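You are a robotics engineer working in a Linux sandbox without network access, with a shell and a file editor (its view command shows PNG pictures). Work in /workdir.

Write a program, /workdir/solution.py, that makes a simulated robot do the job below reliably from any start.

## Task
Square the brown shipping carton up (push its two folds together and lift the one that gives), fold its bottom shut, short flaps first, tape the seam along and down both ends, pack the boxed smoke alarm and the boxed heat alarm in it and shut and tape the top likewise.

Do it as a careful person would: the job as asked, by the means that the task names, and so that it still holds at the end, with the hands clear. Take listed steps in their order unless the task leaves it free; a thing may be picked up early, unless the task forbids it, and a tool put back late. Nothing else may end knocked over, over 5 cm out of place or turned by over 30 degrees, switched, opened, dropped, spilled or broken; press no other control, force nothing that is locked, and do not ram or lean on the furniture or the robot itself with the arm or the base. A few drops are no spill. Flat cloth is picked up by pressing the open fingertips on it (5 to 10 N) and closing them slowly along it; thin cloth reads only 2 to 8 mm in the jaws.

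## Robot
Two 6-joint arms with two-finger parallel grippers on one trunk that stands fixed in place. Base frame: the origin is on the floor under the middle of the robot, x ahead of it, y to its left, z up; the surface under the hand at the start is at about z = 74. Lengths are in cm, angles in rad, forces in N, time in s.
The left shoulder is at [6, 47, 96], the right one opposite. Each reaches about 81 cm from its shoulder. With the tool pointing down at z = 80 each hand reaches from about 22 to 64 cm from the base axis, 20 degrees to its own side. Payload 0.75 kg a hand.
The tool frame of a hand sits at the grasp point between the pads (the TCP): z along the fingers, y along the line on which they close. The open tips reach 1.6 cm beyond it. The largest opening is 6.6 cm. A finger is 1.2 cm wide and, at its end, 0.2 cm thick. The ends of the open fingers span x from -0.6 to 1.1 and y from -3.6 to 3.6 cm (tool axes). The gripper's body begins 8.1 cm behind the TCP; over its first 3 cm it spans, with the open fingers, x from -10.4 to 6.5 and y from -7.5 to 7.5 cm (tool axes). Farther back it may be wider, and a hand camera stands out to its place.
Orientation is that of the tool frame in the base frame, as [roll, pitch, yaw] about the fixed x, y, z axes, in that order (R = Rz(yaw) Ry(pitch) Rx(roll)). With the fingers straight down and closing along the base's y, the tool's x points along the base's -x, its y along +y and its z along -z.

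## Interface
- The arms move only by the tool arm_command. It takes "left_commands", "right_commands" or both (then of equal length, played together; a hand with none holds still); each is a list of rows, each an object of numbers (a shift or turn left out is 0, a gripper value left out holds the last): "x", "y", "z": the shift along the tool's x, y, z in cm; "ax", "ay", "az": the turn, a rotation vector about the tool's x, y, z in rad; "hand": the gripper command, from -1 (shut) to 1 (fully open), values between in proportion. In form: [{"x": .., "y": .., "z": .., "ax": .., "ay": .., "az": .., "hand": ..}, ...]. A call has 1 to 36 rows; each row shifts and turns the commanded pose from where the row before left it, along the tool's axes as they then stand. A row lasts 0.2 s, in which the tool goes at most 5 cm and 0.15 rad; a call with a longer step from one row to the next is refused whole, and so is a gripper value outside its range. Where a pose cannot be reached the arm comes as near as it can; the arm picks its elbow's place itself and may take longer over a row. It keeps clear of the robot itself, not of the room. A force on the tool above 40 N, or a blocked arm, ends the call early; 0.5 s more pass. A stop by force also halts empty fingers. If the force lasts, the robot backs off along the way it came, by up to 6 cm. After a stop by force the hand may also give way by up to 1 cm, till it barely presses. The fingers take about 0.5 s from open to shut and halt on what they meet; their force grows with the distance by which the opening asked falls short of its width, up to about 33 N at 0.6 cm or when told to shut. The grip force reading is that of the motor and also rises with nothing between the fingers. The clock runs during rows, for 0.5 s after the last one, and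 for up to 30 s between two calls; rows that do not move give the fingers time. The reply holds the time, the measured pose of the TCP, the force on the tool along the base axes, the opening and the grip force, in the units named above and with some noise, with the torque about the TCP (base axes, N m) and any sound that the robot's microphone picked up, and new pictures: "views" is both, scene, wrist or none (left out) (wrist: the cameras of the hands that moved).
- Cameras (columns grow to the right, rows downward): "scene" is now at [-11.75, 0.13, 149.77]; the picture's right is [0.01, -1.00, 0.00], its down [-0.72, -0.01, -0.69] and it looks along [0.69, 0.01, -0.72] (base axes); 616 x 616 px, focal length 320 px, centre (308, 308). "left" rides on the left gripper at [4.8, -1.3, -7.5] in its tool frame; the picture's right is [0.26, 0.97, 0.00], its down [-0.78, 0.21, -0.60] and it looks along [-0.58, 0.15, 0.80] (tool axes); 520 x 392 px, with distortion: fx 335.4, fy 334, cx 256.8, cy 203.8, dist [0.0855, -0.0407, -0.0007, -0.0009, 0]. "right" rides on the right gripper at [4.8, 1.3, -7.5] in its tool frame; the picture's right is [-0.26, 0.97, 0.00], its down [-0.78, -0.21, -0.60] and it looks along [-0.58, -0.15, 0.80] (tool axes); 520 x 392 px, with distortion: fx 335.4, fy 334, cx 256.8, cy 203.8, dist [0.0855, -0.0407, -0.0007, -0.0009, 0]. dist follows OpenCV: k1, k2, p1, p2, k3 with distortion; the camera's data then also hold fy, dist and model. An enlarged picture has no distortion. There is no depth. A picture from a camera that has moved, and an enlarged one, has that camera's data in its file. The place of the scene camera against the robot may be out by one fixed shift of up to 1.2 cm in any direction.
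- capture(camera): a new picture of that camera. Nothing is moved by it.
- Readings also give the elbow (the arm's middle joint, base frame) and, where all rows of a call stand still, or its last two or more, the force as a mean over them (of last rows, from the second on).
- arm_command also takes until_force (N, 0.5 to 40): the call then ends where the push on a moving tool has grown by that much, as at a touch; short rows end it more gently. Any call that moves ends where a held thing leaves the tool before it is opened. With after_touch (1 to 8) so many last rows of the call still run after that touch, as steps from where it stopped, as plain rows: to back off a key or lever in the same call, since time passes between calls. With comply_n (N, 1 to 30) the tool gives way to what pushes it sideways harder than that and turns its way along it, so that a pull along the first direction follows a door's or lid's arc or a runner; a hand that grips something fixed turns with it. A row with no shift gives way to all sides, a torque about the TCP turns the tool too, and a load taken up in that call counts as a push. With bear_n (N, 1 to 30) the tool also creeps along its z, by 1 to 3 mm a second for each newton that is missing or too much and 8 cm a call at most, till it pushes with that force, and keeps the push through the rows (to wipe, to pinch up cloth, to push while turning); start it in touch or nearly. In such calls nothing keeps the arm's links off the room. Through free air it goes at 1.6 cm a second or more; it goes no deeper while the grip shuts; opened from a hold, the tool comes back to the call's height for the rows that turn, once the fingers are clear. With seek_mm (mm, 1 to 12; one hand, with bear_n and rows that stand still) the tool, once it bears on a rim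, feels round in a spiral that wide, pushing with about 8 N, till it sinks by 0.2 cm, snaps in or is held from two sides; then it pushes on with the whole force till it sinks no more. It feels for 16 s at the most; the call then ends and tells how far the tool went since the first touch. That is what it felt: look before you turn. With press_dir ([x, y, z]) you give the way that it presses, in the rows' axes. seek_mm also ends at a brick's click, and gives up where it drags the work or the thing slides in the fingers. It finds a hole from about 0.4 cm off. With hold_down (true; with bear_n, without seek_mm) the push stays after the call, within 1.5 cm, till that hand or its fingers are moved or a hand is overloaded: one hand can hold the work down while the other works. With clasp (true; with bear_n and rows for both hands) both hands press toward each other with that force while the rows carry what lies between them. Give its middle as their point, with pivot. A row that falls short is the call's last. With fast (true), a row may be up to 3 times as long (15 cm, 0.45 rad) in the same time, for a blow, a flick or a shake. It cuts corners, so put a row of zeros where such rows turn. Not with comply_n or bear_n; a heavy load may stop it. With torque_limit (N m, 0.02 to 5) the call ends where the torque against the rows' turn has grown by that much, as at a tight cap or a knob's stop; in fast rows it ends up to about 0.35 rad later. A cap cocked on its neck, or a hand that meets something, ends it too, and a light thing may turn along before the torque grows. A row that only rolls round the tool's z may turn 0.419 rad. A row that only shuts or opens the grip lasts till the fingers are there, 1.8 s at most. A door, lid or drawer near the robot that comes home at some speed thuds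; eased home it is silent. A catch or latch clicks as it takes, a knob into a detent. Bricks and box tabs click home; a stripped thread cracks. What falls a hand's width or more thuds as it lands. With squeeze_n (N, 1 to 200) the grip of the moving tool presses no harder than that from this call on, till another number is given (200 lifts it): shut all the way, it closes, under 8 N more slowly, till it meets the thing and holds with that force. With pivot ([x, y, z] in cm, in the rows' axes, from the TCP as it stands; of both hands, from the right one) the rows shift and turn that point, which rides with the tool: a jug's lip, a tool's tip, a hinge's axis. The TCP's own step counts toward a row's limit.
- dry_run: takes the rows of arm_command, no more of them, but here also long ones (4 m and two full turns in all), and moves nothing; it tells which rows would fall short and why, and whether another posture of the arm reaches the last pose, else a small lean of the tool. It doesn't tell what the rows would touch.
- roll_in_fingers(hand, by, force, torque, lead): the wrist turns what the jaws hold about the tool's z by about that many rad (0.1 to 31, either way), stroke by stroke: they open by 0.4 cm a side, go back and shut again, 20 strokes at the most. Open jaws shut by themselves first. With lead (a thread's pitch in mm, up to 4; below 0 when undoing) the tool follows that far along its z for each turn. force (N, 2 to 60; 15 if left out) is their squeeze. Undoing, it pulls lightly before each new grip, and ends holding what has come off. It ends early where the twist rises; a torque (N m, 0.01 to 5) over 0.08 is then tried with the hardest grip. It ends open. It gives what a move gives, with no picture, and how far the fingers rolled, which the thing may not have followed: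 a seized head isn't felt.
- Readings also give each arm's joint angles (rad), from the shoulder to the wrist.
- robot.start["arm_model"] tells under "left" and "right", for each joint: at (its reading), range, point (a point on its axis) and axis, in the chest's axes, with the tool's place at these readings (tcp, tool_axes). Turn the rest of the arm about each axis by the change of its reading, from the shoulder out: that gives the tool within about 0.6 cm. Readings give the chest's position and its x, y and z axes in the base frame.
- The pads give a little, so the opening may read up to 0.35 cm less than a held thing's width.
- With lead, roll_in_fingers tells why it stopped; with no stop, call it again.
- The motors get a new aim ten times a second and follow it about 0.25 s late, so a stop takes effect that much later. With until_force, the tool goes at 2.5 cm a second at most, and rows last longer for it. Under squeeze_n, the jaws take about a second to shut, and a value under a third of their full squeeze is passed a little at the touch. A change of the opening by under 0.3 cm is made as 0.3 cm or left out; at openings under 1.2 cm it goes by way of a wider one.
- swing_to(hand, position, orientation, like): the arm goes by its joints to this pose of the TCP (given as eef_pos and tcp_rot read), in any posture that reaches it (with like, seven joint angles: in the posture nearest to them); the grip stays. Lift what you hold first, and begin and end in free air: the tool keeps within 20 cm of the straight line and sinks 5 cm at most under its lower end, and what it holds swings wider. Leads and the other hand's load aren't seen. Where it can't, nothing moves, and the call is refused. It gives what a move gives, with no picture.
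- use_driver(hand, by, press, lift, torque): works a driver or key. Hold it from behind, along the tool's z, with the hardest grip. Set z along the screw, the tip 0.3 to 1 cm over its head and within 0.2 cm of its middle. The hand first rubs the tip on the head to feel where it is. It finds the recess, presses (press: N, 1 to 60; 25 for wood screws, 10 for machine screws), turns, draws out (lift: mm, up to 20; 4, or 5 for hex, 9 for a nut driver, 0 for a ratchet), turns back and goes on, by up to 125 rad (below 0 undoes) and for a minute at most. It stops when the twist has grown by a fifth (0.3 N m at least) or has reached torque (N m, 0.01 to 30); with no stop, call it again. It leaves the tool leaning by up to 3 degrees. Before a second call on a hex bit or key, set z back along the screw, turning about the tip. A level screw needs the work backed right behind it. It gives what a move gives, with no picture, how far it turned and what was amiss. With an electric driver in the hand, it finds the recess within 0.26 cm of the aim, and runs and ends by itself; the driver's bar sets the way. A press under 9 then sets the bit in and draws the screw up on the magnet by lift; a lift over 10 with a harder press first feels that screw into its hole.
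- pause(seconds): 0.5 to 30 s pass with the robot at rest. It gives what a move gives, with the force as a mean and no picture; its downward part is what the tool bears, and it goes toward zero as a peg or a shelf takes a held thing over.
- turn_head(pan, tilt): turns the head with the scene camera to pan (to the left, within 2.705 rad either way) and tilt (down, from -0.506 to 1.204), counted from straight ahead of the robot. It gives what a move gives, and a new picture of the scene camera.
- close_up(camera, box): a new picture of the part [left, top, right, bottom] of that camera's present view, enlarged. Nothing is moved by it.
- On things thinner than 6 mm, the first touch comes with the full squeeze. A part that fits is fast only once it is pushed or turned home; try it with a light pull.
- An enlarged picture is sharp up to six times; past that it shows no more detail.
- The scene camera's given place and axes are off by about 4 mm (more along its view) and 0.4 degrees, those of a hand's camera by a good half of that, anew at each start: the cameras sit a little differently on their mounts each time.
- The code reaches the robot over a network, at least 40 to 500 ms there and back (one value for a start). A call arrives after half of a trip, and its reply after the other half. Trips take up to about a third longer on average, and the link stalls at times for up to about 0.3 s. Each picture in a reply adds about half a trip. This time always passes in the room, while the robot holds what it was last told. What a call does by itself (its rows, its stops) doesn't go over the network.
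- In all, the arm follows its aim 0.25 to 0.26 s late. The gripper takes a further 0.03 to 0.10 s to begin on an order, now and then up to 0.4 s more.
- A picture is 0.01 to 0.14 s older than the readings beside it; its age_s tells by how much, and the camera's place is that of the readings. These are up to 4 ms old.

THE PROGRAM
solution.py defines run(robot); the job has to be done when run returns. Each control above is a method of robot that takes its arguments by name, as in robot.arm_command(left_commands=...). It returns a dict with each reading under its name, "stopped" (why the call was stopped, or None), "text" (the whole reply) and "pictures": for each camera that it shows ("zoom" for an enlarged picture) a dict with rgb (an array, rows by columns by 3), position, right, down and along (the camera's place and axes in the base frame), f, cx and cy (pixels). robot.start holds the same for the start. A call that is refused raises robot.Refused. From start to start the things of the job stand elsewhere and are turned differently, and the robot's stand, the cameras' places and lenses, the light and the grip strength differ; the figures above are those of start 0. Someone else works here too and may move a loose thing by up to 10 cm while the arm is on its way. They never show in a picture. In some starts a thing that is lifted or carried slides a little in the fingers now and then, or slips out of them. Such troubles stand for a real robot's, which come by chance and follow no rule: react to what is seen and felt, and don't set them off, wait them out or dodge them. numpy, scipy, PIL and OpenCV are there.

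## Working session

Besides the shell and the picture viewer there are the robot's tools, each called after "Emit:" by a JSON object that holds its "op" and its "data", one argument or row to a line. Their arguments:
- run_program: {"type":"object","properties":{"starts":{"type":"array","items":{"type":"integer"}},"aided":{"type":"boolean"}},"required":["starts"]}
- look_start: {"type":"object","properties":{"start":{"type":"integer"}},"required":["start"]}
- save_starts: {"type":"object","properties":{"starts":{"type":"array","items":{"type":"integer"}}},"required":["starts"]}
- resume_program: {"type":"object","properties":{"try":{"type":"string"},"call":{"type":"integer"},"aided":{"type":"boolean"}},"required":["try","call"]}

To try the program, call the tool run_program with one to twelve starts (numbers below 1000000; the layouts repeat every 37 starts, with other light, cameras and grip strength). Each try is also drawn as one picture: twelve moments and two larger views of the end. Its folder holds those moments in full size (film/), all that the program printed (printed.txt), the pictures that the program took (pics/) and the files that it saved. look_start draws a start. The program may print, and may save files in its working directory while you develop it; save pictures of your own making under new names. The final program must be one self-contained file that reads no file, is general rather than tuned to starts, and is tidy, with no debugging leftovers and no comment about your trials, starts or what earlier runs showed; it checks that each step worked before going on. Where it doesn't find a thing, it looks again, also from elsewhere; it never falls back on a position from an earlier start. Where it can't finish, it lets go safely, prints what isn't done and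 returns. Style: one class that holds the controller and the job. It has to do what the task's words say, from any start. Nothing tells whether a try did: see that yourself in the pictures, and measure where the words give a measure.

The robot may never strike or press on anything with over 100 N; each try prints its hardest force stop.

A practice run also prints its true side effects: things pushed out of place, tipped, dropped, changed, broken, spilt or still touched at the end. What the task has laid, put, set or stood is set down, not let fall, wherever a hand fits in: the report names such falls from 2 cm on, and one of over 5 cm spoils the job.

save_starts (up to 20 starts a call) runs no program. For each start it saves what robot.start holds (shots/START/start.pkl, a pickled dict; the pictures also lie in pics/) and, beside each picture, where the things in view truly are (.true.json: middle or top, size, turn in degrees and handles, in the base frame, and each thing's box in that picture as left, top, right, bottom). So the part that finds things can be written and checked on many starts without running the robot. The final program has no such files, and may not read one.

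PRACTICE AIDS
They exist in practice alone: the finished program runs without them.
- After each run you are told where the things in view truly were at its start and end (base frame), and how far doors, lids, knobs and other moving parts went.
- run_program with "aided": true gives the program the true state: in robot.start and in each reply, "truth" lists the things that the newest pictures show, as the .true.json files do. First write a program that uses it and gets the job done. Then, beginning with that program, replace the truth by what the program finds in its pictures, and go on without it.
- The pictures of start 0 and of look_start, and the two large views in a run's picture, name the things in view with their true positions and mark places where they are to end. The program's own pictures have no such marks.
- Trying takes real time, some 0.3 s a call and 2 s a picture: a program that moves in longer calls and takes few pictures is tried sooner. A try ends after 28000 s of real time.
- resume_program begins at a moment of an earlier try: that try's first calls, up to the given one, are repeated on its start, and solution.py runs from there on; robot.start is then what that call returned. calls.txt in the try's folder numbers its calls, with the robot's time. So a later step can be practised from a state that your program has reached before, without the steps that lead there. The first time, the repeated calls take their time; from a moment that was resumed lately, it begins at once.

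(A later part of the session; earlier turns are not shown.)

```bash
cd /workdir; cat src/a_head.py src/b_things.py src/b_vision.py
```

```text
"""Erects a flat shipping carton, tapes its bottom, packs two boxed alarms and tapes its top.

Lengths are in cm, forces in N and angles in degrees, except for joint angles (rad).
A carton's frame has y along the seam, z up, and its origin in the middle of the
opening that faces up, level with the hinges of the short flaps.
"""
import re
from itertools import product
from typing import NamedTuple, Optional

import cv2
import numpy as np
from scipy.optimize import least_squares, minimize
from scipy.spatial.transform import Rotation

SIDE = {"left": 1, "right": -1}
OTHER = {"left": "right", "right": "left"}
UP = np.array([0.0, 0.0, 1.0])
DOWN = np.diag([-1.0, 1.0, -1.0])  # fingers down, closing along y


class Trouble(Exception):
    """A step of the job did not work."""


class Stopped(Trouble):
    """The robot ended a move early."""


def vec(*values):
    return np.array(values, float)


def unit(v):
    return v / np.linalg.norm(v)


def turn(rotvec):
    return Rotation.from_rotvec(rotvec).as_matrix()


def rotvec(rot):
    return Rotation.from_matrix(rot).as_rotvec()


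def rx(angle):
    return turn([np.radians(angle), 0, 0])


def ry(angle):
    return turn([0, np.radians(angle), 0])


def rz(angle):
    return turn([0, 0, np.radians(angle)])


def sin(angle):
    return np.sin(np.radians(angle))


def cos(angle):
    return np.cos(np.radians(angle))


def wrap(angle, period=360):
    return (angle + period / 2) % period - period / 2


class Place(NamedTuple):
    """An upright frame."""
    origin: np.ndarray
    yaw: float

    @property
    def rot(self):
        return rz(self.yaw)

    def at(self, x, y, z):
        return self.origin + self.rot @ vec(x, y, z)

    def local(self, point):
        return (point - self.origin) @ self.rot

    def raised(self, height):
        return Place(self.origin + height * UP, self.yaw)

    def toward(self, other, share):
        return Place(self.origin + share * (other.origin - self.origin),
                     self.yaw + share * (other.yaw - self.yaw))

    def distance(self, other):
        return np.linalg.norm((other.origin - self.origin)[:2])


# ---------------------------------------------------------------------------- the arms

SHOULDER = {"left": vec(6, 47, 96), "right": vec(6, -47, 96)}
JOINT_SIGN = {"left": vec(-1, 1, 1, -1, 1, -1), "right": np.ones(6)}
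JOINT_LOW = vec(-3.054, -1.815, 0.035, -3.054, 0.1, -3.054)  # the wrist bends one way only
JOINT_HIGH = vec(3.054, 1.221, 3.106, 3.054, 2.199, 3.054)
UPPER_ARM, FOREARM, HAND = vec(5.96, 0, 30), 30.0, 19.98
STIFFNESS = vec(74, 270, 280, 74, 160, 11)  # N m / rad
FRICTION = vec(2.8, 0.6, 7.1, 3.8, 4.5, 2.6) / 1000  # rad by which a moving joint trails
SHOULDER_FRICTION = 0.029  # more of it, per metre that the hand reaches out
SAG = 9.2  # weight of the hand that the controller does not make up for
OPEN = 6.6


def forward(hand, q):
    """TCP position, tool axes and Jacobian (m, rad) at the joint angles q."""
    upper = turn([0, 0, q[0]]) @ turn([0, q[1], 0])
    lower = upper @ turn([0, q[2], 0])
    rolled = lower @ turn([0, 0, q[3]])
    rot = rolled @ turn([0, q[4], 0]) @ turn([0, 0, q[5]])
    elbow = SHOULDER[hand] + upper @ UPPER_ARM
    wrist = elbow + FOREARM * lower[:, 2]
    tcp = wrist + HAND * rot[:, 2]
    axes = np.array([UP, upper[:, 1], upper[:, 1], lower[:, 2], rolled[:, 1], rot[:, 2]])
    pivots = np.array([SHOULDER[hand]] * 2 + [elbow] + [wrist] * 3)
    return tcp, rot, np.vstack([np.cross(axes, tcp - pivots).T / 100, axes.T])


def inverse(hand, pos, rot):
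    """Joint angles for a pose; out of reach, the arm is stretched toward it."""
    wrist = pos - HAND * rot[:, 2] - SHOULDER[hand]
    upper, offset = np.linalg.norm(UPPER_ARM), np.arctan2(UPPER_ARM[0], UPPER_ARM[2])
    bend = np.arccos(np.clip((wrist @ wrist - upper ** 2 - FOREARM ** 2) / (2 * upper * FOREARM), -1, 1))
    waist = np.arctan2(wrist[1], wrist[0])
    shoulder = (np.arctan2(np.hypot(*wrist[:2]), wrist[2]) - offset
                - np.arctan2(FOREARM * np.sin(bend), upper + FOREARM * np.cos(bend)))
    rest = (turn([0, 0, waist]) @ turn([0, shoulder + bend + offset, 0])).T @ rot
    return vec(waist, shoulder, bend + offset, np.arctan2(rest[1, 2], rest[0, 2]),
               np.arccos(np.clip(rest[2, 2], -1, 1)), np.arctan2(rest[2, 1], -rest[2, 0]))


class Aim(NamedTuple):
    """A pose of the TCP, the opening, and the force and torque (N m) to exert there."""
    pos: np.ndarray
    rot: np.ndarray
    jaw: Optional[float] = None
    wrench: np.ndarray = np.zeros(6)

    @classmethod
    def touching(cls, point, rot, tip, jaw=None, force=(0, 0, 0)):
        """Puts the tool's point `tip` at `point` and pushes there with `force`."""
        lever = rot @ tip
        return cls(point - lever, rot, jaw, np.r_[force, np.cross(lever, force) / 100])

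    def shifted(self, shift):
        return self._replace(pos=self.pos + shift)

    def slack(self):
        return self._replace(wrench=np.zeros(6))

    def toward(self, other, share):
        return Aim(self.pos + share * (other.pos - self.pos),
                   self.rot @ turn(share * rotvec(self.rot.T @ other.rot)), other.jaw,
                   self.wrench + share * (other.wrench - self.wrench))

    def steps_to(self, other, shift, angle):
        """How many rows it takes to the other aim, with the push changing gently, too."""
        return max(1, int(np.ceil(max(np.linalg.norm(other.pos - self.pos) / shift,
                                      np.linalg.norm(rotvec(self.rot.T @ other.rot)) / angle,
                                      np.linalg.norm((other.wrench - self.wrench)[:3]) / 4))))


def joint_margin(hand, aims):
    """How far (rad) the arm keeps from its limits and from being stretched along these aims."""
    q = np.array([inverse(hand, aim.pos, aim.rot) for aim in aims])
    if len(q) > 1 and np.abs(np.diff(q, axis=0)).max() > np.pi:
        return -1.0
    return min((q - JOINT_LOW).min(), (JOINT_HIGH - q).min(), q[:, 2].min() - 0.3)


def hand_outline(jaw):
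    """Points on the outside of the gripper, in its tool frame."""
    points = []
    for share in np.linspace(0, 1, 5):
        half, thick, z = 0.6 + 2.3 * share, 0.2 + 2.5 * share, 1.6 - 6.2 * share
        points += [(x * half, y * (jaw / 2 + t), z) for x in (-1, 1) for y in (-1, 1) for t in (0, thick)]
    for xs, ys, zs in (((-2, 2), (-7.5, -4, 0, 4, 7.5), (-7.3, -9.8)), ((2, 6.3), (-2.5, 2.5), (-6.8, -9)),
                       ((-11.5, -8, -4), (-2.7, 2.7), (-9.7, -13.8)), ((-4, 3), (-3.5, 3.5), (-16, -23))):
        points += [(x, y, z) for x in xs for y in ys for z in zs]
    return np.array(points, float)


def leaning(hand, lean, roll=0, forward_lean=0):
    """Tool axes that lean toward the hand's own side; at roll 0 they close along x, camera below."""
    side = SIDE[hand]
    return ry(forward_lean) @ rx(-side * lean) @ rz(-side * (90 + roll)) @ DOWN


# ---------------------------------------------------------------------------- the things

TABLE, DECK = 74.0, 83.3  # the deck is the plate that carries the arms
BOARD = 0.35
LENGTH, WIDTH, HEIGHT, FLAP = 24.0, 17.0, 12.6, 8.6  # of the carton, inside
END, FLANK = LENGTH / 2 + BOARD, WIDTH / 2 + BOARD  # outer faces, from its middle
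FLAT = LENGTH + WIDTH
TUBE = HEIGHT + 2 * FLAP - 0.2
HINGES = {"bottom": TABLE + 20.85, "top": TABLE + 12.43}  # of the short flaps, with that end up
BOX = vec(10.4, 5.2, 10.4)
BOX_WEIGHT, GUN_WEIGHT = 1.7, 4.0
BOXES = {"smoke alarm": "red", "heat alarm": "blue"}

# The gun's frame: x from the handle to the roller, z along the roller; it travels toward -y.
GUN_LEVEL = TABLE + 2.9
GUN_GRIP, GUN_ROLLER = vec(-4.2, -1.69, -0.2), vec(14.3, -5.15, 0.1)
GUN_GIVE = 0.2  # cm by which the roller yields to each newton, unseen by the joints
GUN_TAKEN = ry(-45) @ DOWN @ rz(180)  # the tool's axes as it takes the gun ...
GUN_CARRIED = ry(-50) @ DOWN @ rz(180)  # ... and once the gun has sagged against the palm

TIP = vec(0, 0, 1.6)
UPPER_CORNER, LOWER_CORNER = vec(-0.6, 0, 1.6), vec(0.6, 0, 1.6)  # of a leaning hand's tips


def clearance(points, place, size):
    """Distance of points from a cuboid that stands on `place`."""
    outside = np.abs(place.local(points) - size[2] / 2 * UP) - size / 2
    return (np.linalg.norm(np.maximum(outside, 0), axis=1) + np.minimum(outside.max(axis=1), 0)).min()


# ---------------------------------------------------------------------------- seeing
# A shape is a function of the camera's place in the thing's own frame. It gives, for each
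# colour, the convex solids of that colour as sets of points.

def cuboid(xs, ys, zs):
    return np.array(list(product(xs, ys, zs)), float)


SHUT_FINGERS = np.vstack([cuboid((-0.35, 0.35), (-0.1, 0.1), [1.6]), cuboid((-1.5, 1.5), (-1.35, 1.35), [-1.5])])


def box_shape(colour):
    x, y, z = BOX / vec(2, 2, 1)

    def shape(eye):
        sides = [cuboid([end], (-y, y), (0, z)) for end in (-x, x) if eye[0] / end > 1]
        return {colour: [cuboid((-x, x), (-y, y), (z - 2.2, z))] + sides}
    return shape


def gun_shape(eye):
    handle = [(x, -1.69 + 1.2 * cos(a), 2.9 + 1.8 * sin(a)) for x in (-15.35, -2.2) for a in range(0, 360, 30)]
    roll = [(3.8 + 5.35 * cos(a), 0.92 + 5.35 * sin(a), z) for z in (0.5, 5.3) for a in range(0, 360, 15)]
    return {"red": [np.array(handle)], "roll": [np.array(roll)]}


def tube_shape(eye, angle=2.0):
    """The carton lying on a long wall, from its left fold, its short walls at that angle."""
    wall, out = WIDTH * vec(cos(angle), sin(angle)), BOARD * vec(-sin(angle), cos(angle))
    left, right, lift = vec(0, BOARD), vec(LENGTH, BOARD), vec(0, BOARD)
    section = [left - lift, right - lift, right - out, right + wall - out,
               right + wall + lift, left + wall + lift, left + wall + out, left + out]
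    return {"card": [np.array([(x, -across, z) for across, z in section for x in (-TUBE / 2, TUBE / 2)])]}


def flat_shape(eye):
    return {"card": [tube_shape(eye)["card"][0] + vec(0, FLAT / 2, 0)]}


def carton_shape(hinges, shut):
    def shape(eye):
        walls = cuboid((-FLANK, FLANK), (-END, END), (TABLE - hinges, BOARD))
        flaps = cuboid((-FLANK, FLANK), (BOARD - END, END - BOARD), [1.5 * BOARD if shut else BOARD + FLAP])
        return {"card": [np.vstack([walls, flaps])]}
    return shape


def tints(rgb):
    """Brightness, redness and yellowness of each pixel; shadows change only the first."""
    red, green, blue = cv2.split(np.log(cv2.GaussianBlur(rgb.astype(np.float32), (0, 0), 0.9) + 4))
    return np.dstack([np.maximum(red, blue), red - green, green - blue])


class View:
    """A picture of the scene camera, whose place and axes are put right by `correction`."""

    def __init__(self, picture, correction, table_tint=np.zeros(3)):
        self.picture, self.tint = picture, tints(picture["rgb"]) - table_tint.astype(np.float32)
        self.correct(correction)
        light, red, yellow = cv2.split(self.tint)
        grey = np.clip(-5 * (red + yellow + 0.1), 0, 1) * (red > -0.35)
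        doubt = 1 - grey * np.clip(0.1 - light, 0.6, 0.9)  # grey may be the robot, in front of the thing

        def evidence(excess):
            excess = np.clip(excess, -1, 1)
            return np.where(excess < 0, excess * doubt, excess)

        is_red, is_tape = (red - 0.6 * yellow - 0.3) / 0.15, np.minimum(yellow - 0.22, red - 0.15) / 0.06
        self.evidence = {"card": evidence((red + 0.6 * yellow - 0.06) / 0.03), "red": evidence(is_red),
                         "blue": evidence((-red - 0.38) / 0.1), "tape": evidence(is_tape),
                         "roll": evidence(np.maximum(is_red, is_tape)), "dark": np.clip(np.minimum(-5 * (light + 0.95), 8 * (red + 0.4)), -1, 1)}

    def correct(self, correction):
        self.position = self.picture["position"] + correction[:3]
        self.axes = turn(correction[3:]) @ np.array([self.picture[axis] for axis in ("right", "down", "along")])

    def pixels(self, points):
        seen = (points - self.position) @ self.axes.T
        return self.picture["f"] * seen[..., :2] / seen[..., 2:] + vec(self.picture["cx"], self.picture["cy"])

    def scale(self, point):
        """Pixels to the centimetre at that point."""
        return self.picture["f"] / ((point - self.position) @ self.axes[2])

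    def sample(self, layer, points):
        columns, rows = np.clip(self.pixels(points), 0, vec(*layer.shape[1::-1]) - 1).astype(int).T
        return layer[rows, columns]

    def mask(self, solids, corner, size):
        mask = np.zeros(size[::-1], np.uint8)
        for solid in solids:
            outline = cv2.convexHull(np.round(16 * (self.pixels(solid) - corner - 0.5)).astype(np.int32))
            cv2.fillConvexPoly(mask, outline, 1, shift=4)
        return mask

    def cover(self, shape, place, *form):
        """The evidence within a shape's outline, in square centimetres and as a share of it."""
        total, area, rot = 0.0, 1.0, place.rot
        for colour, solids in shape(place.local(self.position), *form).items():
            layer, solids = self.evidence[colour], [place.origin + solid @ rot.T for solid in solids]
            pixels = self.pixels(np.vstack(solids))
            low = np.clip(pixels.min(axis=0).astype(int) - 1, 0, np.array(layer.shape[::-1]) - 1)
            high = np.clip(pixels.max(axis=0).astype(int) + 2, low + 1, layer.shape[::-1])
            mask = self.mask(solids, low, high - low)
            total += float((layer[low[1]:high[1], low[0]:high[0]] * mask).sum())
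            area += cv2.countNonZero(mask)
        return total / self.scale(place.origin) ** 2, total / area

    def fit(self, shape, guess, *form):
        """The place near the guess and the form that cover the most evidence, and its share."""
        def posed(values):
            return (Place(guess.at(*values[:2], 0), guess.yaw + 4 * values[2]), *(form + 4 * values[3:]))

        values = np.zeros(3 + len(form))
        for size in (2, -0.6, 0.3):
            simplex = values + size * np.eye(len(values) + 1, len(values), -1)
            values = minimize(lambda values: -self.cover(shape, *posed(values))[0], values, method="Nelder-Mead",
                              options={"initial_simplex": simplex, "xatol": 0.03, "fatol": 0.3}).x
        return (*posed(values), self.cover(shape, *posed(values))[1])

    def search(self, shape, spots, yaws):
        """The likeliest place of a shape whose first solid is over one of the spots."""
        colour, solids = next(iter(shape(UP).items()))
        middle = solids[0].mean(axis=0)
        layer = cv2.dilate(self.evidence[colour], np.ones((5, 5)))
        spots = spots[self.sample(layer, spots + middle[2] * UP) > 0.5]
        places = [Place(spot - rz(yaw) @ (middle * vec(1, 1, 0)), yaw) for spot in spots for yaw in yaws]
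        places = sorted(places, key=lambda place: -self.cover(shape, place)[0])[:5]
        places = [self.fit(shape, place)[0] for place in places]
        return max(places, key=lambda place: self.cover(shape, place)[0], default=None)

    def fingertips(self, pose):
        """The pixel at which the tips of a hand's shut fingers are seen, and how clearly."""
        tip = pose.pos + pose.rot @ TIP
        radius, reach = (int(size * self.scale(tip)) for size in (1.6, 3))
        corner = self.pixels(tip).astype(int) - radius
        disc = cv2.circle(np.zeros((2 * radius + 1,) * 2, np.float32), (radius, radius), radius, 1, -1)
        fingers = self.mask([pose.pos + SHUT_FINGERS @ pose.rot.T], corner, disc.shape)
        template = disc * (fingers - fingers[disc > 0].mean()).astype(np.float32)
        window = cv2.getRectSubPix(self.evidence["dark"], (2 * (radius + reach) + 1,) * 2,
                                   tuple(map(float, corner + radius)))
        _, match, _, found = cv2.minMaxLoc(cv2.matchTemplate(window, template, cv2.TM_CCORR))
        return self.pixels(tip) + found - reach, match / np.abs(template).sum()
```

```bash
cd /workdir; cat src/c_motion.py src/d_see.py src/z_dev.py
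```

```text
class CartonPacker:
    """The controller of both arms, and the job."""

    def __init__(self, robot):
        self.robot = robot
        self.reply = robot.start
        self.aim, self.commanded, self.loaded, self.heading, self.trim = {}, {}, {}, {}, {}
        self.jaw = {hand: None for hand in SIDE}
        self.correction = np.zeros(6)  # of the scene camera: a shift and a turn
        self.table_tint = np.zeros(3)
        self.overview = None
        self.gripping = None  # the hand that has a box or the gun
        self.carton = None
        self.gun_rest = None
        for hand in SIDE:
            self.restart_from(hand, self.measured(hand))

    # ------------------------------------------------------------------------ motion

    def measured(self, hand):
        rot = Rotation.from_euler("xyz", self.reply[hand + "_tcp_rot"]).as_matrix()
        return Aim(np.array(self.reply[hand + "_eef_pos"], float), rot)

    def tool_point(self, hand, tip):
        pose = self.measured(hand)
        return pose.pos + pose.rot @ tip

    def miss(self, hand):
        """How far the hand reads off its aim."""
        return self.measured(hand).pos - self.aim[hand].pos

    def opening(self, hand):
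        return self.reply[hand + "_gripper_width"]

    def restart_from(self, hand, pose):
        self.aim[hand] = self.commanded[hand] = pose
        self.loaded[hand] = inverse(hand, pose.pos, pose.rot)
        self.heading[hand], self.trim[hand] = np.zeros(6), np.zeros(6)

    def command_for(self, hand, aim):
        """The pose to command so that the soft, sticky joints come to rest at the aim."""
        q = inverse(hand, aim.pos, aim.rot)
        pos, rot, jacobian = forward(hand, q)
        if np.linalg.norm(pos - aim.pos) > 1.5:
            raise Trouble(f"the {hand} hand cannot reach {aim.pos.round()}")
        lever = jacobian.T @ np.r_[UP, np.cross(-0.1 * rot[:, 2], UP)]
        loaded = q + (jacobian.T @ aim.wrench + SAG * lever) / STIFFNESS
        self.heading[hand] = np.clip(self.heading[hand] + (loaded - self.loaded[hand]) / 0.002, -1, 1)
        self.loaded[hand] = loaded
        friction = FRICTION + SHOULDER_FRICTION * abs(lever[1]) * np.eye(6)[1]
        q = loaded + friction * self.heading[hand] + self.trim[hand]
        low = JOINT_LOW + vec(0, 0, 0.22, 0, -0.1, 0)
        return Aim(*forward(hand, np.clip(q, low + 0.01, JOINT_HIGH - 0.01))[:2], aim.jaw)

    def play(self, steps):
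        """Runs one row per aim; `steps` has a list of equal length for each moving hand."""
        hands = list(steps)
        poses, sources = [[self.commanded[hand] for hand in hands]], []
        for index, aims in enumerate(zip(*steps.values())):
            before, after = poses[-1], [self.command_for(hand, aim) for hand, aim in zip(hands, aims)]
            parts = max(a.steps_to(b, 4.9, 0.145) for a, b in zip(before, after))
            poses += [[a.toward(b, (i + 1) / parts) for a, b in zip(before, after)] for i in range(parts)]
            sources += [index] * parts
        for first in range(0, len(sources), 36):
            chunk = poses[first:first + 37]
            self.reply = self.robot.arm_command(**{
                hand + "_commands": [self.row(hand, a[i], b[i]) for a, b in zip(chunk, chunk[1:])]
                for i, hand in enumerate(hands)})
            if self.reply["stopped"] or "out of reach" in self.reply["text"]:
                row = re.search(r"row (\d+)", self.reply["stopped"] or "")
                done = sources[min(first + int(row.group(1)), len(sources) - 1)] if row else 0
                rest = {hand: aims[done:] for hand, aims in steps.items()}
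                return self.after_stop(rest)
            self.commanded.update(zip(hands, chunk[-1]))
        self.aim.update({hand: aims[-1] for hand, aims in steps.items()})

    def after_stop(self, rest):
        """Goes on if the jaws merely lost touch with something that they were pushing."""
        reason, aims = self.reply["stopped"], dict(self.aim)
        for hand in SIDE if reason else rest:
            self.restart_from(hand, self.measured(hand))
            self.jaw[hand] = None
        if not reason or "left the tool" not in reason or (self.gripping and f"({self.gripping} hand)" in reason):
            raise Stopped(reason or "a pose was out of reach")
        count = len(next(iter(rest.values())))
        self.play({hand: rest.get(hand, [aims[hand]] * count) for hand in SIDE})

    def row(self, hand, before, after):
        values = np.r_[(after.pos - before.pos) @ before.rot, rotvec(before.rot.T @ after.rot)]
        row = dict(zip(("x", "y", "z", "ax", "ay", "az"), values.tolist()))
        if after.jaw is not None and after.jaw != self.jaw[hand]:
            self.jaw[hand] = after.jaw
            row["hand"] = 2 * after.jaw / OPEN - 1
        return row

    def move(self, speed=3.0, **ways):
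        """Takes hands in straight lines, side by side, through an aim or a list of aims each."""
        ways = {hand: [self.aim[hand]] + (way if isinstance(way, list) else [way]) for hand, way in ways.items()}
        steps = {hand: [] for hand in ways}
        for leg in range(1, min(map(len, ways.values()))):
            count = max(way[leg - 1].steps_to(way[leg], speed, 0.04 + 0.03 * speed) for way in ways.values())
            for hand, way in ways.items():
                steps[hand] += [way[leg - 1].toward(way[leg], (i + 1) / count) for i in range(count)]
        self.play(steps)

    def move_both(self, pairs, speed=3.0):
        self.move(speed, **{hand: [pair[hand] for pair in pairs] for hand in pairs[0]})

    def travel(self, **goals):
        """Takes hands by their joints to far poses, never lower than the line from start to goal."""
        ends = {hand: [inverse(hand, aim.pos, aim.rot) for aim in (self.aim[hand], goal)]
                for hand, goal in goals.items()}
        count = 2 + int(max((np.abs(b - a) * vec(15, 13, 11, 8, 8, 7.5)).max() for a, b in ends.values()))
        outline, shares, steps = hand_outline(OPEN), np.linspace(0, 1, count + 1), {}
        for hand, (start, end) in ends.items():
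            poses = [forward(hand, start + share * (end - start))[:2] for share in shares]
            lows = np.array([pos[2] + (outline @ rot[2]).min() for pos, rot in poses])
            lifts = np.maximum(lows[0] + shares * (lows[-1] - lows[0]) - lows, 0)
            steps[hand] = [self.aim[hand].toward(goals[hand], share)._replace(pos=pos + lift * UP, rot=rot)
                           for share, (pos, rot), lift in zip(shares, poses, lifts)][1:]
        self.play(steps)

    def settle(self, *hands, tolerance=0.15, tries=3):
        """Trims the commands until hands in free air read what they are aimed at."""
        for _ in range(tries):
            off = [hand for hand in hands if np.linalg.norm(self.miss(hand)) > tolerance]
            if not off:
                return
            for hand in off:
                aim, pose = self.aim[hand], self.measured(hand)
                error = inverse(hand, aim.pos, aim.rot) - inverse(hand, pose.pos, pose.rot)
                self.trim[hand] = np.clip(self.trim[hand] + 0.8 * error, -0.04, 0.04)
                self.heading[hand] = np.where(np.abs(error) > 0.0015, np.sign(error), self.heading[hand])
            self.play({hand: [self.aim[hand]] for hand in off})

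    def felt(self, hand):
        """The force on the hand beyond the one it is aimed to exert, judged by how its joints are bent."""
        aim, pose = self.aim[hand], self.measured(hand)
        q = inverse(hand, pose.pos, pose.rot)
        bent = q - inverse(hand, aim.pos, aim.rot)
        return np.linalg.lstsq(forward(hand, q)[2][:3].T / STIFFNESS[:, None], bent, rcond=None)[0]

    def touch_down(self, *hands):
        """Lowers hands until they rest on something, and aims them at where they rest."""
        for _ in range(16):
            free = [hand for hand in hands if self.felt(hand)[2] < 5 and self.miss(hand)[2] < 0.45]
            if not free:
                self.aim.update({hand: self.aim[hand].shifted(self.miss(hand)[2] * UP) for hand in hands})
                return
            self.move(0.11, **{hand: self.aim[hand].shifted(-0.2 * UP) for hand in free})
        raise Trouble("a hand found nothing to rest on")

    def grip(self, hand):
        self.play({hand: [self.aim[hand]._replace(jaw=0)] * 3})
        self.gripping = hand

    def release(self, hand, jaw=OPEN):
        self.gripping = None
        self.play({hand: [self.aim[hand]._replace(jaw=jaw)] * 3})

    def lift(self, height, *hands):
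        """Takes the push off and then raises hands straight up from where they are."""
        relaxed = {hand: self.aim[hand].slack()._replace(pos=self.measured(hand).pos) for hand in hands}
        self.move(2.0, **{hand: [aim, aim.shifted(height * UP)] for hand, aim in relaxed.items()})

    def anchor(self, hand):
        """Gives a hand in free air a commanded pose that is known exactly."""
        pose = self.measured(hand).shifted(UP)
        joints = np.insert(inverse(hand, pose.pos, pose.rot) * JOINT_SIGN[hand], 2, 0)
        self.reply = self.robot.swing_to(hand=hand, position=pose.pos.tolist(), like=joints.tolist(),
                                         orientation=Rotation.from_matrix(pose.rot).as_euler("xyz").tolist())
        self.restart_from(hand, pose)

    def go_home(self, *hands):
        for hand in hands:
            self.trim[hand] = np.zeros(6)
        self.travel(**{hand: Aim(vec(30, SIDE[hand] * 40, 112), leaning(hand, 20, -60)) for hand in hands})


    # ------------------------------------------------------------------------ looking

    def look(self, centre=None, size=0):
        """The scene, or so many centimetres all round a point of it."""
        if centre is None or self.overview is None:
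            picture = self.robot.capture(camera="scene")["pictures"]["scene"]
            self.overview = View(picture, self.correction, self.table_tint)
        if centre is None:
            return self.overview
        limit = vec(*self.overview.tint.shape[1::-1])
        half = min(size * self.overview.scale(centre), limit.min() / 2)
        middle = np.clip(self.overview.pixels(centre), half, limit - half)
        box = np.r_[middle - half, middle + half].astype(int).tolist()
        return View(self.robot.close_up(camera="scene", box=box)["pictures"]["zoom"], self.correction, self.table_tint)

    def look_at(self, shape, place):
        points = np.vstack(sum(shape(UP).values(), []))
        low, high = points.min(axis=0), points.max(axis=0)
        return self.look(place.at(*(low + high) / 2), np.linalg.norm(high - low) / 2 + 7)

    def face(self, pan=0.0, tilt=1.1):
        self.reply = self.robot.turn_head(pan=pan, tilt=tilt)
        self.overview = View(self.reply["pictures"]["scene"], self.correction, self.table_tint)

    def edge_on(self, hand, point):
        """Shut fingertips at that point, turned so that the scene camera sees their sharp outline."""
        along = leaning(hand, 50)[:, 2]
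        closing = unit(np.cross(along, point - self.overview.position))
        return Aim.touching(point, np.column_stack([np.cross(closing, along), closing, along]), TIP, 0)

    def calibrate(self):
        """Learns the table's colour, and from the fingertips how the camera sits against the arms."""
        self.face()
        tint = self.overview.sample(self.overview.tint, cuboid(range(28, 54), range(-70, 10), [TABLE]))
        tint = tint[tint[:, 2] > 0.6 * np.percentile(tint[:, 2], 60)]
        self.table_tint = np.median(tint[tint[:, 1] < np.percentile(tint[:, 1], 20) + 0.03], axis=0)
        sightings = []
        for x, spread, z in ((33, 10, 104), (44, 14, 92), (28, 20, 91), (31, 7, 91)):
            middle = vec(x, -8, z)
            self.travel(**{hand: self.edge_on(hand, middle + vec(0, side * spread, 0)) for hand, side in SIDE.items()})
            view = self.look(middle, spread + 8)
            for hand in SIDE:
                pixel, match = view.fingertips(self.measured(hand))
                self.note("tip", hand, self.tool_point(hand, TIP), (pixel - view.pixels(self.tool_point(hand, TIP))) / view.scale(middle), match)
                if match > 0.5:
                    sightings.append((view, self.tool_point(hand, TIP), pixel))
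        self.go_home(*SIDE)
        if len(sightings) < 4:
            raise Trouble("the fingertips were not seen")

        def errors(correction):
            for view, _, _ in sightings:
                view.correct(correction)
            misses = [(view.pixels(tip) - pixel) / view.scale(tip) / 0.2 for view, tip, pixel in sightings]
            return np.r_[np.ravel(misses), correction[:3] / 0.7, correction[3:] / 0.006]

        self.correction = least_squares(errors, np.zeros(6), loss="soft_l1", x_scale=[1] * 3 + [0.01] * 3).x
        self.note("calibrated", self.correction * np.repeat([1, 57.3], 3), 0.2 * errors(self.correction)[:-6])
        self.overview = None

    def find(self, name, shape, spots, yaws, guess=None):
        """Looks for a thing where it is expected, then all over, then with the head turned."""
        for gaze in ((), (), (0.35, 0.95), (-0.45, 0.95)):
            if gaze:
                self.face(*gaze)
            if guess is None:
                guess = self.look().search(shape, spots, yaws)
            place, share = None, 0
            if guess is not None:
                place, share = self.look_at(shape, guess).fit(shape, guess)
            if gaze:
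                self.face()
            self.note("seen", name, place, share)
            if share > 0.45 and place.distance(guess) < 5:
                return place
            guess = None
        raise Trouble(f"the {name} was not found")

    def still_there(self, shape, place):
        """Whether a thing is where it was found, as far as a hand next to it lets that be seen."""
        view = self.look_at(shape, place)
        best = view.fit(shape, place)[0]
        (area, share), (best_area, _) = view.cover(shape, place), view.cover(shape, best)
        self.note("still", place, best, area, best_area, share)
        return share > 0.05 and (best_area < 1.1 * area + 2 and best_area < area + 25 or best.distance(place) < 0.5)

    def find_box(self, name):
        spots = np.vstack([cuboid(range(-14, 18, 2), range(-24, 24, 2), [DECK]),
                           cuboid(range(20, 72, 2), range(-44, 42, 2), [TABLE])])
        return self.find(name, box_shape(BOXES[name]), spots, range(0, 180, 30))

    def find_gun(self):
        spots = cuboid(range(20, 64, 2), range(-80, -28, 2), [TABLE])
        return self.find("tape gun", gun_shape, spots, range(-180, 180, 20))

    def find_flat(self):
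        spots = cuboid(range(24, 60, 4), range(-44, 16, 4), [TABLE])
        return self.find("flat carton", flat_shape, spots, range(-45, 46, 15))

    def find_tube(self, fold):
        """The left fold of the lying carton, and the angle of its short walls."""
        view = self.look(fold.at(0, -16, 6), 32)
        fits = [view.fit(tube_shape, fold, angle) for angle in (10, 45, 85)]
        fold, angle, share = max(fits, key=lambda fit: view.cover(tube_shape, *fit[:2])[0])
        self.note("seen", "tube", fold, share, angle)
        return fold, angle

    def find_carton(self, end, shut):
        spots = cuboid(range(22, 60, 3), range(-36, 20, 3), [HINGES[end]])
        return self.find("carton", carton_shape(HINGES[end], shut), spots,
                         self.carton.yaw + np.arange(-45, 46, 15), self.carton._replace(
                             origin=np.r_[self.carton.origin[:2], HINGES[end]]))

# ============================================================================ DEV
import sys, base64, json, pickle, time, traceback
np.set_printoptions(precision=2, suppress=True, linewidth=170)
STATE, FIRST, LAST, NOTES, LOUD = None, 0, 99, True, False
#CONFIG


def fmt(x):
    if isinstance(x, Place): return '(%.1f %.1f %.1f|%.0f)' % (*x.origin, x.yaw)
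    if isinstance(x, (float, np.floating)): return '%.2f' % x
    return str(x)


def log(*a, loud=False):
    s = ' '.join(map(fmt, a)); open('log.txt', 'a').write(s + '\n')
    if loud or LOUD: print(s)


class Counting:
    def __init__(self, robot, n):
        self._r, self.n, self.start, self.Refused, self.heard, self.T, self.pic = robot, n, robot.start, robot.Refused, [], {}, None

    def __getattr__(self, name):
        def call(**kw):
            self.n += 1
            r = getattr(self._r, name)(**kw)
            if r.get('pictures'):
                self.pic = next(iter(r['pictures'].values())); self.truth = r.get('truth') or []
                self.T = {t['name'].replace('brown shipping carton ', ''): t for t in self.truth}
            for l in r['text'].split('\n'):
                if l.startswith('heard'):
                    self.heard.append(l[7:])
                    if set(l[7:].replace(',', ' ').split()) - {'rip', 'snap'}: log('  HEARD', self.n, l[:100], loud=True)
                elif name not in ('dry_run', 'capture', 'close_up', 'turn_head') and not l.startswith(('hardest', 'stops so', 'time', 'left_', 'right_', 'chest', 'head', 'left joints', 'right joints', 'truth')) and l.strip():
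                    log('  TEXT', self.n, l[:200], loud=True)
            return r
        return call


def true_place(T, name, guess):
    if name in BOXES:
        t = T['boxed ' + name]; return Place(vec(*t['centre'][:2], t['foot_top_z'][0]), guess.yaw + wrap(t['yaw'] - guess.yaw, 180))
    if name == 'tape gun':
        t = T['red tape gun']; return Place(vec(*t['centre'][:2], TABLE), t['yaw'])
    if name == 'carton': return true_carton(T, guess)
    t = T['inside']; p = Place(vec(*t['top'][:2], TABLE), t['yaw'] + 90)
    return Place(p.at(5.7, 12 if name == 'tube' else -8.5, 0), p.yaw)


class Dev(CartonPacker):
    def save(self, tag, **more):
        cam, name = self.robot.pic, 'g%03d_%s' % (self.robot.n, tag.replace(' ', '_'))
        cv2.imwrite(name + '.png', cam['rgb'][:, :, ::-1])
        json.dump({k: (v.tolist() if hasattr(v, 'tolist') else v) for k, v in cam.items() if k != 'rgb'} | {'truth': self.robot.truth, 'corr': self.correction.tolist(), 'tint': self.table_tint.tolist(), 'read': {k: v for k, v in self.reply.items() if k.startswith(('left', 'right'))}} | more, open(name + '.json', 'w'))

    def state(self):
        T = self.robot.T; g = lambda n, k='now': T.get(n, {}).get(k)
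        try: c = fmt(true_carton(T, self.carton))
        except Exception: c = ''
        r = lambda x: '-' if x is None else '%.0f' % x
        return f"| {c} wall {r(g('left wall'))} B {' '.join(r(g(n + ' bottom flap')) for n in ('left', 'right', 'front', 'back'))} T {' '.join(r(g(n + ' top flap')) for n in ('left', 'right', 'front', 'back'))}"

    def note(self, tag, *a, loud=False):
        s = ''
        if tag == 'seen':
            if a[1] is not None:
                self.save(a[0], place=[*a[1].origin, a[1].yaw])
                try:
                    t = true_place(self.robot.T, a[0], a[1]); e = (a[1].origin - t.origin)[:2]; s = 'ERR %.2f %.2f %.1f' % (*e, wrap(a[1].yaw - t.yaw))
                    loud = np.abs(e).max() > 1 and a[2] > 0.45
                    if a[0] in ('carton', 'tube'): s += ' ' + self.state()
                except Exception: pass
        elif tag == 'tip': self.save(tag)
        elif tag == 'still': self.save(tag, place=[*a[0].origin, a[0].yaw])
        elif tag not in ('roll', 'calibrated') and (NOTES is True or any(tag.startswith(n) for n in NOTES) or tag in ('end', 'failed')):
            self.look(self.carton.origin if self.carton else vec(38, -10, 80), 30); self.save(tag); s = self.state()
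        log(self.robot.n, tag, *a, ' '.join(self.robot.heard), s, loud=loud); self.robot.heard.clear()

    def checkpoint(self, tag):
        st = {k: v for k, v in self.__dict__.items() if k not in ('robot', 'reply', 'overview')}
        plain = lambda v: ({'_t': type(v).__name__, 'v': tuple(v)} if isinstance(v, (Aim, Place)) else {k: plain(x) for k, x in v.items()} if isinstance(v, dict) else v)
        open('cp_%03d_%s.b64' % (self.robot.n, tag.replace(' ', '_')), 'wb').write(base64.b64encode(pickle.dumps((self.robot.n, plain(st)))))
        log('==', self.robot.n, 't=%.0f' % self.reply['time'], tag)


def true_carton(T, guess):
    yaws = [np.degrees(np.arctan2(t['axis'][1], t['axis'][0])) for n, t in T.items() if 'flap' in n and n[0] in 'fb']
    yaws = yaws or [np.degrees(np.arctan2(t['axis'][1], t['axis'][0])) + 90 for n, t in T.items() if 'flap' in n]
    yaw = guess.yaw + np.mean([wrap(y + 90 - guess.yaw, 180) for y in yaws])
    walls = {n: np.array(T[n]['centre']) for n in ('left wall', 'right wall', 'back wall', 'brown shipping carton') if n in T}
    for a, b in (('left wall', 'right wall'), ('back wall', 'brown shipping carton')):
        if a in walls and b in walls: return Place((walls[a] + walls[b]) / 2, yaw)
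    cs = []
    for n, w in walls.items():
        d = rz(yaw) @ (vec(0, 12.17, 0) if n[0] in 'lr' else vec(8.67, 0, 0))
        cs.append(min((w + d, w - d), key=lambda c: np.linalg.norm((c - guess.origin)[:2])))
    return Place(np.mean(cs, axis=0), yaw)


def run(robot):
    n, st = pickle.loads(base64.b64decode(STATE)) if STATE else (0, {})
    job = Dev(Counting(robot, n))
    rich = lambda v: ({'Aim': Aim, 'Place': Place}[v['_t']](*v['v']) if '_t' in v else {k: rich(x) for k, x in v.items()}) if isinstance(v, dict) else v
    job.__dict__.update(rich(st))
    try:
        if 'custom' in globals(): return custom(job)
        for i, (name, step) in enumerate(job.steps()):
            if FIRST <= i <= LAST:
                job.checkpoint('%d %s' % (i, name)); step()
        job.checkpoint('%d end' % (LAST + 1)); job.note('end', loud=True)
    except Exception:
        log('FAILED', repr(sys.exc_info()[1])[:200], [f'{f.name}:{f.lineno}' for f in traceback.extract_tb(sys.exc_info()[2])][1:], loud=True); job.note('failed', loud=True)
```

```bash
cd /workdir; sed -n 1,250p src/e_job.py
```

```text
    # ------------------------------------------------------------------------ the boxes

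    @staticmethod
    def on_box(place, grasp, height=0.0, jaw=0.0, weight=BOX_WEIGHT):
        """The aim for a grasp, which is given in the box's frame, with the box that high over the place."""
        return Aim(place.at(*grasp.pos) + height * UP, place.rot @ grasp.rot, jaw, np.r_[weight * UP, 0, 0, 0])

    def plan_parking(self, box, others, slot):
        """The hand, the grasp and the place in the slot with which a box is moved most easily."""
        outline, best = hand_outline(OPEN), None
        for hand, yaw, lean, tilt in product(SIDE, (0, 180), range(-50, 51, 10), (0, -8, 8)):
            grasp = Aim(vec(0, 0, BOX[2] - 1.8), rz(yaw) @ rx(tilt) @ ry(lean) @ DOWN)
            aim = self.on_box(box, grasp)
            taking = joint_margin(hand, [aim, aim.shifted(12 * UP)])
            if taking < 0.1:
                continue
            points = aim.pos + outline @ aim.rot.T
            room = min([clearance(points, other, BOX) for other in others] + [points[:, 2].min() - TABLE])
            beyond = points[points[:, 2] < TABLE + 28, 0].max() - max(box.origin[0] + 4, 54)
            for place in (Place(slot, 90), Place(slot, -90)):
                margin = min(taking, joint_margin(hand, [self.on_box(place, grasp, h) for h in (0, 7)]))
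                cost = (abs(lean) + 4 * abs(tilt) + 4 * max(beyond, 0) + 40 * max(1.5 - room, 0)
                        + 100 * max(0.4 - margin, 0))
                if margin > 0.1 and (best is None or cost < best[0]):
                    best = cost, hand, grasp, place
        if best is None:
            raise Trouble("a box is out of reach")
        return best[1:]

    def take_box(self, name, box, hand, grasp):
        """Grips the box; false if it is no longer there or was missed."""
        aim = self.on_box(box, grasp, 0, OPEN, 0)
        self.travel(**{hand: aim.shifted(9 * UP)})
        self.move(**{hand: aim.shifted(6 * UP)})
        self.settle(hand)
        if self.still_there(box_shape(BOXES[name]), box):
            self.move(1.0, **{hand: aim})
            self.grip(hand)
            if self.holds_box(hand):
                return True
            self.release(hand)
        self.move(**{hand: aim.shifted(9 * UP)})
        return False

    def holds_box(self, hand):
        return abs(self.opening(hand) - BOX[1] + 0.2) < 0.6

    def set_down(self, hand, place, grasp):
        self.move(1.0, **{hand: self.on_box(place, grasp, 1.0)})
        self.settle(hand)
        self.move(0.5, **{hand: self.on_box(place, grasp, -0.3, weight=0)})
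        self.release(hand)
        self.move(2.0, **{hand: self.on_box(place, grasp, 7, OPEN, 0)})

    def park_boxes(self):
        """Stands both boxes on the deck, out of the way of the work on the carton."""
        slots = [vec(-2, 0, DECK), vec(9, 0, DECK)]
        for _ in range(6):
            boxes = {name: self.find_box(name) for name in BOXES}
            waiting = sorted((box.origin[0], name) for name, box in boxes.items() if box.origin[2] < DECK - 1)
            if not waiting:
                return
            name = waiting[0][1]
            box = boxes.pop(name)
            slot = max(slots, key=lambda slot: min(np.linalg.norm(slot - other.origin) for other in boxes.values()))
            hand, grasp, place = self.plan_parking(box, boxes.values(), slot)
            if self.take_box(name, box, hand, grasp):
                self.move(2.0, **{hand: self.on_box(box, grasp, 12)})
                self.travel(**{hand: self.on_box(place, grasp, 3)})
                if self.holds_box(hand):
                    self.set_down(hand, place, grasp)
            self.go_home(hand)
        raise Trouble("the boxes could not be set aside")

    def pack_box(self, name, along, grasp):
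        """Stands a box in the carton, that far along the seam from its middle."""
        for _ in range(4):
            self.carton = self.find_carton("top", shut=False)
            box = self.find_box(name)
            box = Place(box.origin, wrap(box.yaw - 90, 180) + 90)
            if self.take_box(name, box, "right", grasp):
                entry, place = (Place(np.r_[self.carton.at(0, y, 0)[:2], TABLE + 2 * BOARD], self.carton.yaw + 90)
                                for y in (min(0.7 * along, 0), along))
                self.move(2.0, right=self.on_box(box, grasp, 14))
                self.travel(right=self.on_box(entry, grasp, 22.7))
                if self.holds_box("right"):
                    self.move(1.5, right=[self.on_box(entry, grasp, 14), self.on_box(place, grasp, 12)])
                    self.settle("right")
                    self.note("over", self.tool_point("right", np.zeros(3)))
                    self.set_down("right", place, grasp)
                    self.move(right=self.on_box(entry, grasp, 18, OPEN, 0))
                    self.go_home("right")
                    return
            self.go_home("right")
        raise Trouble(f"the {name} could not be packed")

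    def pack(self):
        first, second = sorted(BOXES, key=lambda name: -self.find_box(name).origin[0])
        self.pack_box(first, 5.7, Aim(vec(0, 0, BOX[2] - 1.5), rz(-90) @ leaning("right", 20)))
        self.pack_box(second, -5.7, Aim(vec(1.7, 0, BOX[2] - 1.5), rz(-90) @ leaning("right", 0)))

    # ------------------------------------------------------------------------ squaring up

    def lay_out(self):
        """Slides the flat carton to where both hands get at its folds."""
        self.gun_rest = self.find_gun()
        goal = Place(vec(38, max(-12, self.gun_rest.origin[1] + 37.5), TABLE), 0)
        for _ in range(6):
            flat = self.find_flat()
            if flat.distance(goal) < 2 and abs(flat.yaw) < 5:
                return
            hand = "right" if flat.origin[1] < 0 else "left"
            drag = 5 * unit(goal.origin - flat.origin + 0.01)

            def pressing(place, height=0.0, force=np.zeros(3)):
                return Aim.touching(place.at(-2, -1, 1.3 + height), place.rot @ leaning(hand, 20),
                                    LOWER_CORNER, OPEN, force)

            self.travel(**{hand: pressing(flat, 14)})
            self.move(**{hand: pressing(flat, 3)})
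            if self.still_there(flat_shape, flat):
                self.move(0.5, **{hand: pressing(flat, 0.5)})
                self.touch_down(hand)
                level = self.aim[hand].pos[2] - pressing(flat).pos[2]
                self.move(1.2, **{hand: [pressing(flat.toward(goal, share), level, drag - 10 * UP)
                                         for share in np.linspace(0, 1, 5)]})
            self.lift(16, hand)
            self.go_home(hand)
        raise Trouble("the flat carton could not be laid out")

    @staticmethod
    def at_fold(hand, fold, across, height, force=(0, 0, 0), lean=27):
        """Shut fingertips that far from the left fold and over the table."""
        return Aim.touching(fold.at(0, -across, height), fold.rot @ leaning(hand, lean), UPPER_CORNER, 0,
                            fold.rot @ vec(*force))

    def break_open(self, rise):
        """Pushes the folds together and lifts the right one; the tip meets it `rise` over the table."""
        flat = self.find_flat()
        fold = Place(flat.at(0, FLAT / 2, 0), flat.yaw)
        corner = 1.2 * sin(27)  # the upper corner of a tip that rests on the table

        def both(left, right):
            return {"left": self.at_fold("left", fold, *left), "right": self.at_fold("right", fold, *right)}

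        self.travel(**both((-1, 16), (FLAT + 1.5, 16)))
        self.move(2.0, **both((-1, 1.4), (FLAT + 1.5, 1.4)))
        self.settle(*SIDE)
        if not self.still_there(flat_shape, flat):
            return None
        self.touch_down(*SIDE)
        stop = fold.local(self.tool_point("left", UPPER_CORNER))
        level = fold.local(self.tool_point("right", UPPER_CORNER))[2] - corner
        self.move(0.6, right=self.at_fold("right", fold, FLAT + 1.5, level + rise))
        self.settle("right", tolerance=0.08, tries=4)
        folded = FLAT - stop[1]
        self.move(0.6, right=self.at_fold("right", fold, folded, level + rise, (0, 2, 0)))
        self.note("at fold", stop, level, fold.local(self.tool_point("right", UPPER_CORNER)))
        self.move(**both((-stop[1], stop[2], (0, -10, -6)), (folded - 0.5, level + rise, (0, 18, 0))))
        self.move(0.4, right=self.at_fold("right", fold, folded - 0.6, level + 3.2, (0, 18, 0)))
        self.note("lifted", fold.local(self.tool_point("left", UPPER_CORNER)), fold.local(self.tool_point("right", UPPER_CORNER)))
        fold = Place(fold.at(0, stop[1], 0), fold.yaw)

        def swung(angle, radius, push=0):
            return both((0, stop[2], (0, -push / 2, -5)),
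                        (LENGTH + radius * cos(angle), level + BOARD + radius * sin(angle), (0, push, 0),
                         min(45, 20 + 0.7 * angle)))

        self.move_both([swung(20, 17, 8), swung(35, 16.5), swung(50, 16.3)], 1.0)
        self.note("swung", fold.local(self.tool_point("right", UPPER_CORNER)))
        self.move(1.5, right=[self.at_fold("right", fold, LENGTH + r * cos(a), r * sin(a), lean=45)
                              for a, r in ((40, 17.5), (25, 17.5), (12, 18.5), (16, 22))])
        return fold

    @staticmethod
    def astride(fold, angle, press=0.0, back=0.0):
        """The right jaws astride the corner that was the right fold, with the walls at that angle."""
        jaw, lean = 2.8, min(45, 90 - angle / 2)
        wall, outward = vec(cos(angle), sin(angle)), vec(sin(angle), -cos(angle))
        along, closing = vec(-sin(lean), -cos(lean)), vec(-cos(lean), sin(lean))
        corner = vec(LENGTH, BOARD) + WIDTH * wall
        face = corner + BOARD * outward
        if lean < 90 - angle:
            normal, offset = closing, closing @ face + jaw / 2
        else:
            normal, offset = outward, outward @ (face + closing * jaw / 2)
        tips = np.linalg.solve([vec(0, 1), normal], [corner[1] + BOARD - closing[1] * jaw / 2, offset])
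        across, height = tips - back * along - press * wall
        return Aim.touching(fold.at(0, -across, height), fold.rot @ rx(lean) @ DOWN, TIP, jaw)

    def bend_square(self, fold, angle):
        """Swings the walls well past upright, so that they spring back to it."""
        self.travel(right=self.astride(fold, angle, back=9))
        self.move(1.0, right=self.astride(fold, angle))
        self.move(1.5, right=[self.astride(fold, a) for a in np.linspace(angle, 65, 8)[1:]])
        self.move(left=self.at_fold("left", fold, 0, 0.6, (0, 0, -4), 44))
        self.move(1.5, right=[self.astride(fold, a, 0.2) for a in (75, 85, 92)])
        self.move(left=[self.at_fold("left", fold, *point, lean=44) for point in ((-0.3, 1), (-4, 3), (-9, 25))])
        self.go_home("left")
        self.move(1.5, right=[self.astride(fold, a, 0.4) for a in range(97, 146, 6)])
        self.reply = self.robot.pause(seconds=3)
        self.move(1.5, right=[self.astride(fold, a) for a in range(138, 85, -7)] + [self.astride(fold, 84, back=10)])
        self.go_home("right")

    def square_up(self):
        self.lay_out()
        for rise in (0.93, 0.75, 1.05, 0.85, 0.65):
            fold = self.break_open(rise)
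            self.lift(12, "right")
            if fold is not None:
                fold, angle = self.find_tube(fold)
                if angle > 9:
                    self.bend_square(fold, angle)
                    fold, angle = self.find_tube(fold)
                    if abs(angle - 90) > 15:
                        raise Trouble("the carton did not stay square")
                    self.carton = Place(fold.at(0, -LENGTH / 2 - WIDTH / 2 * cos(angle), FLANK), fold.yaw)
                    return
            self.lift(16, "left")
            self.go_home(*SIDE)
            self.lay_out()
        raise Trouble("the carton did not open")

    # ------------------------------------------------------------------------ turning the carton

    def tumble(self, start, goal, pitches, jaw):
        """Clasps the end walls at `start`, pitches the carton about the seam's line and sets it at `goal`."""
        def clasp(place, pitch, gap=0.0, push=0.0):
            return {hand: Aim.touching(place.at(0, side * (END + gap), 0), place.rot @ ry(pitch) @ leaning(hand, 75, 180),
                                       UPPER_CORNER, jaw, place.rot @ vec(0, -side * push, 0.04 * push))
                    for hand, side in SIDE.items()}

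        first, last = pitches
        aloft = Place(np.r_[goal.origin[:2], TABLE + 19.5], goal.yaw)
        self.travel(**clasp(start.raised(16), first, 5))
        self.move(2.0, **clasp(start, first, 3))
        self.settle(*SIDE)
        self.move_both([clasp(start, first), clasp(start, first, 0, 12), clasp(start.raised(3), first, 0, 12)], 1.0)
        self.move_both([clasp(aloft, pitch, 0, 12) for pitch in np.linspace(first, last, 1 + abs(last - first) // 5)], 1.5)
        self.note("aloft")
        self.move_both([clasp(goal.raised(1), last, 0, 12), clasp(goal.raised(-0.3), last, 0, 12)], 1.0)
        self.move_both([clasp(goal, last), clasp(goal, last, 3)], 1.0)
        self.move(**clasp(goal.raised(16), last, 6))
        self.go_home(*SIDE)

    def stand_up(self):
        """Stands the lying tube on end, its bottom flaps up."""
        self.tumble(self.carton, Place(vec(38, -7, TABLE + TUBE / 2), 0), (-90, 0), OPEN)
        self.carton = Place(vec(38, -7, HINGES["bottom"]), 0)
```

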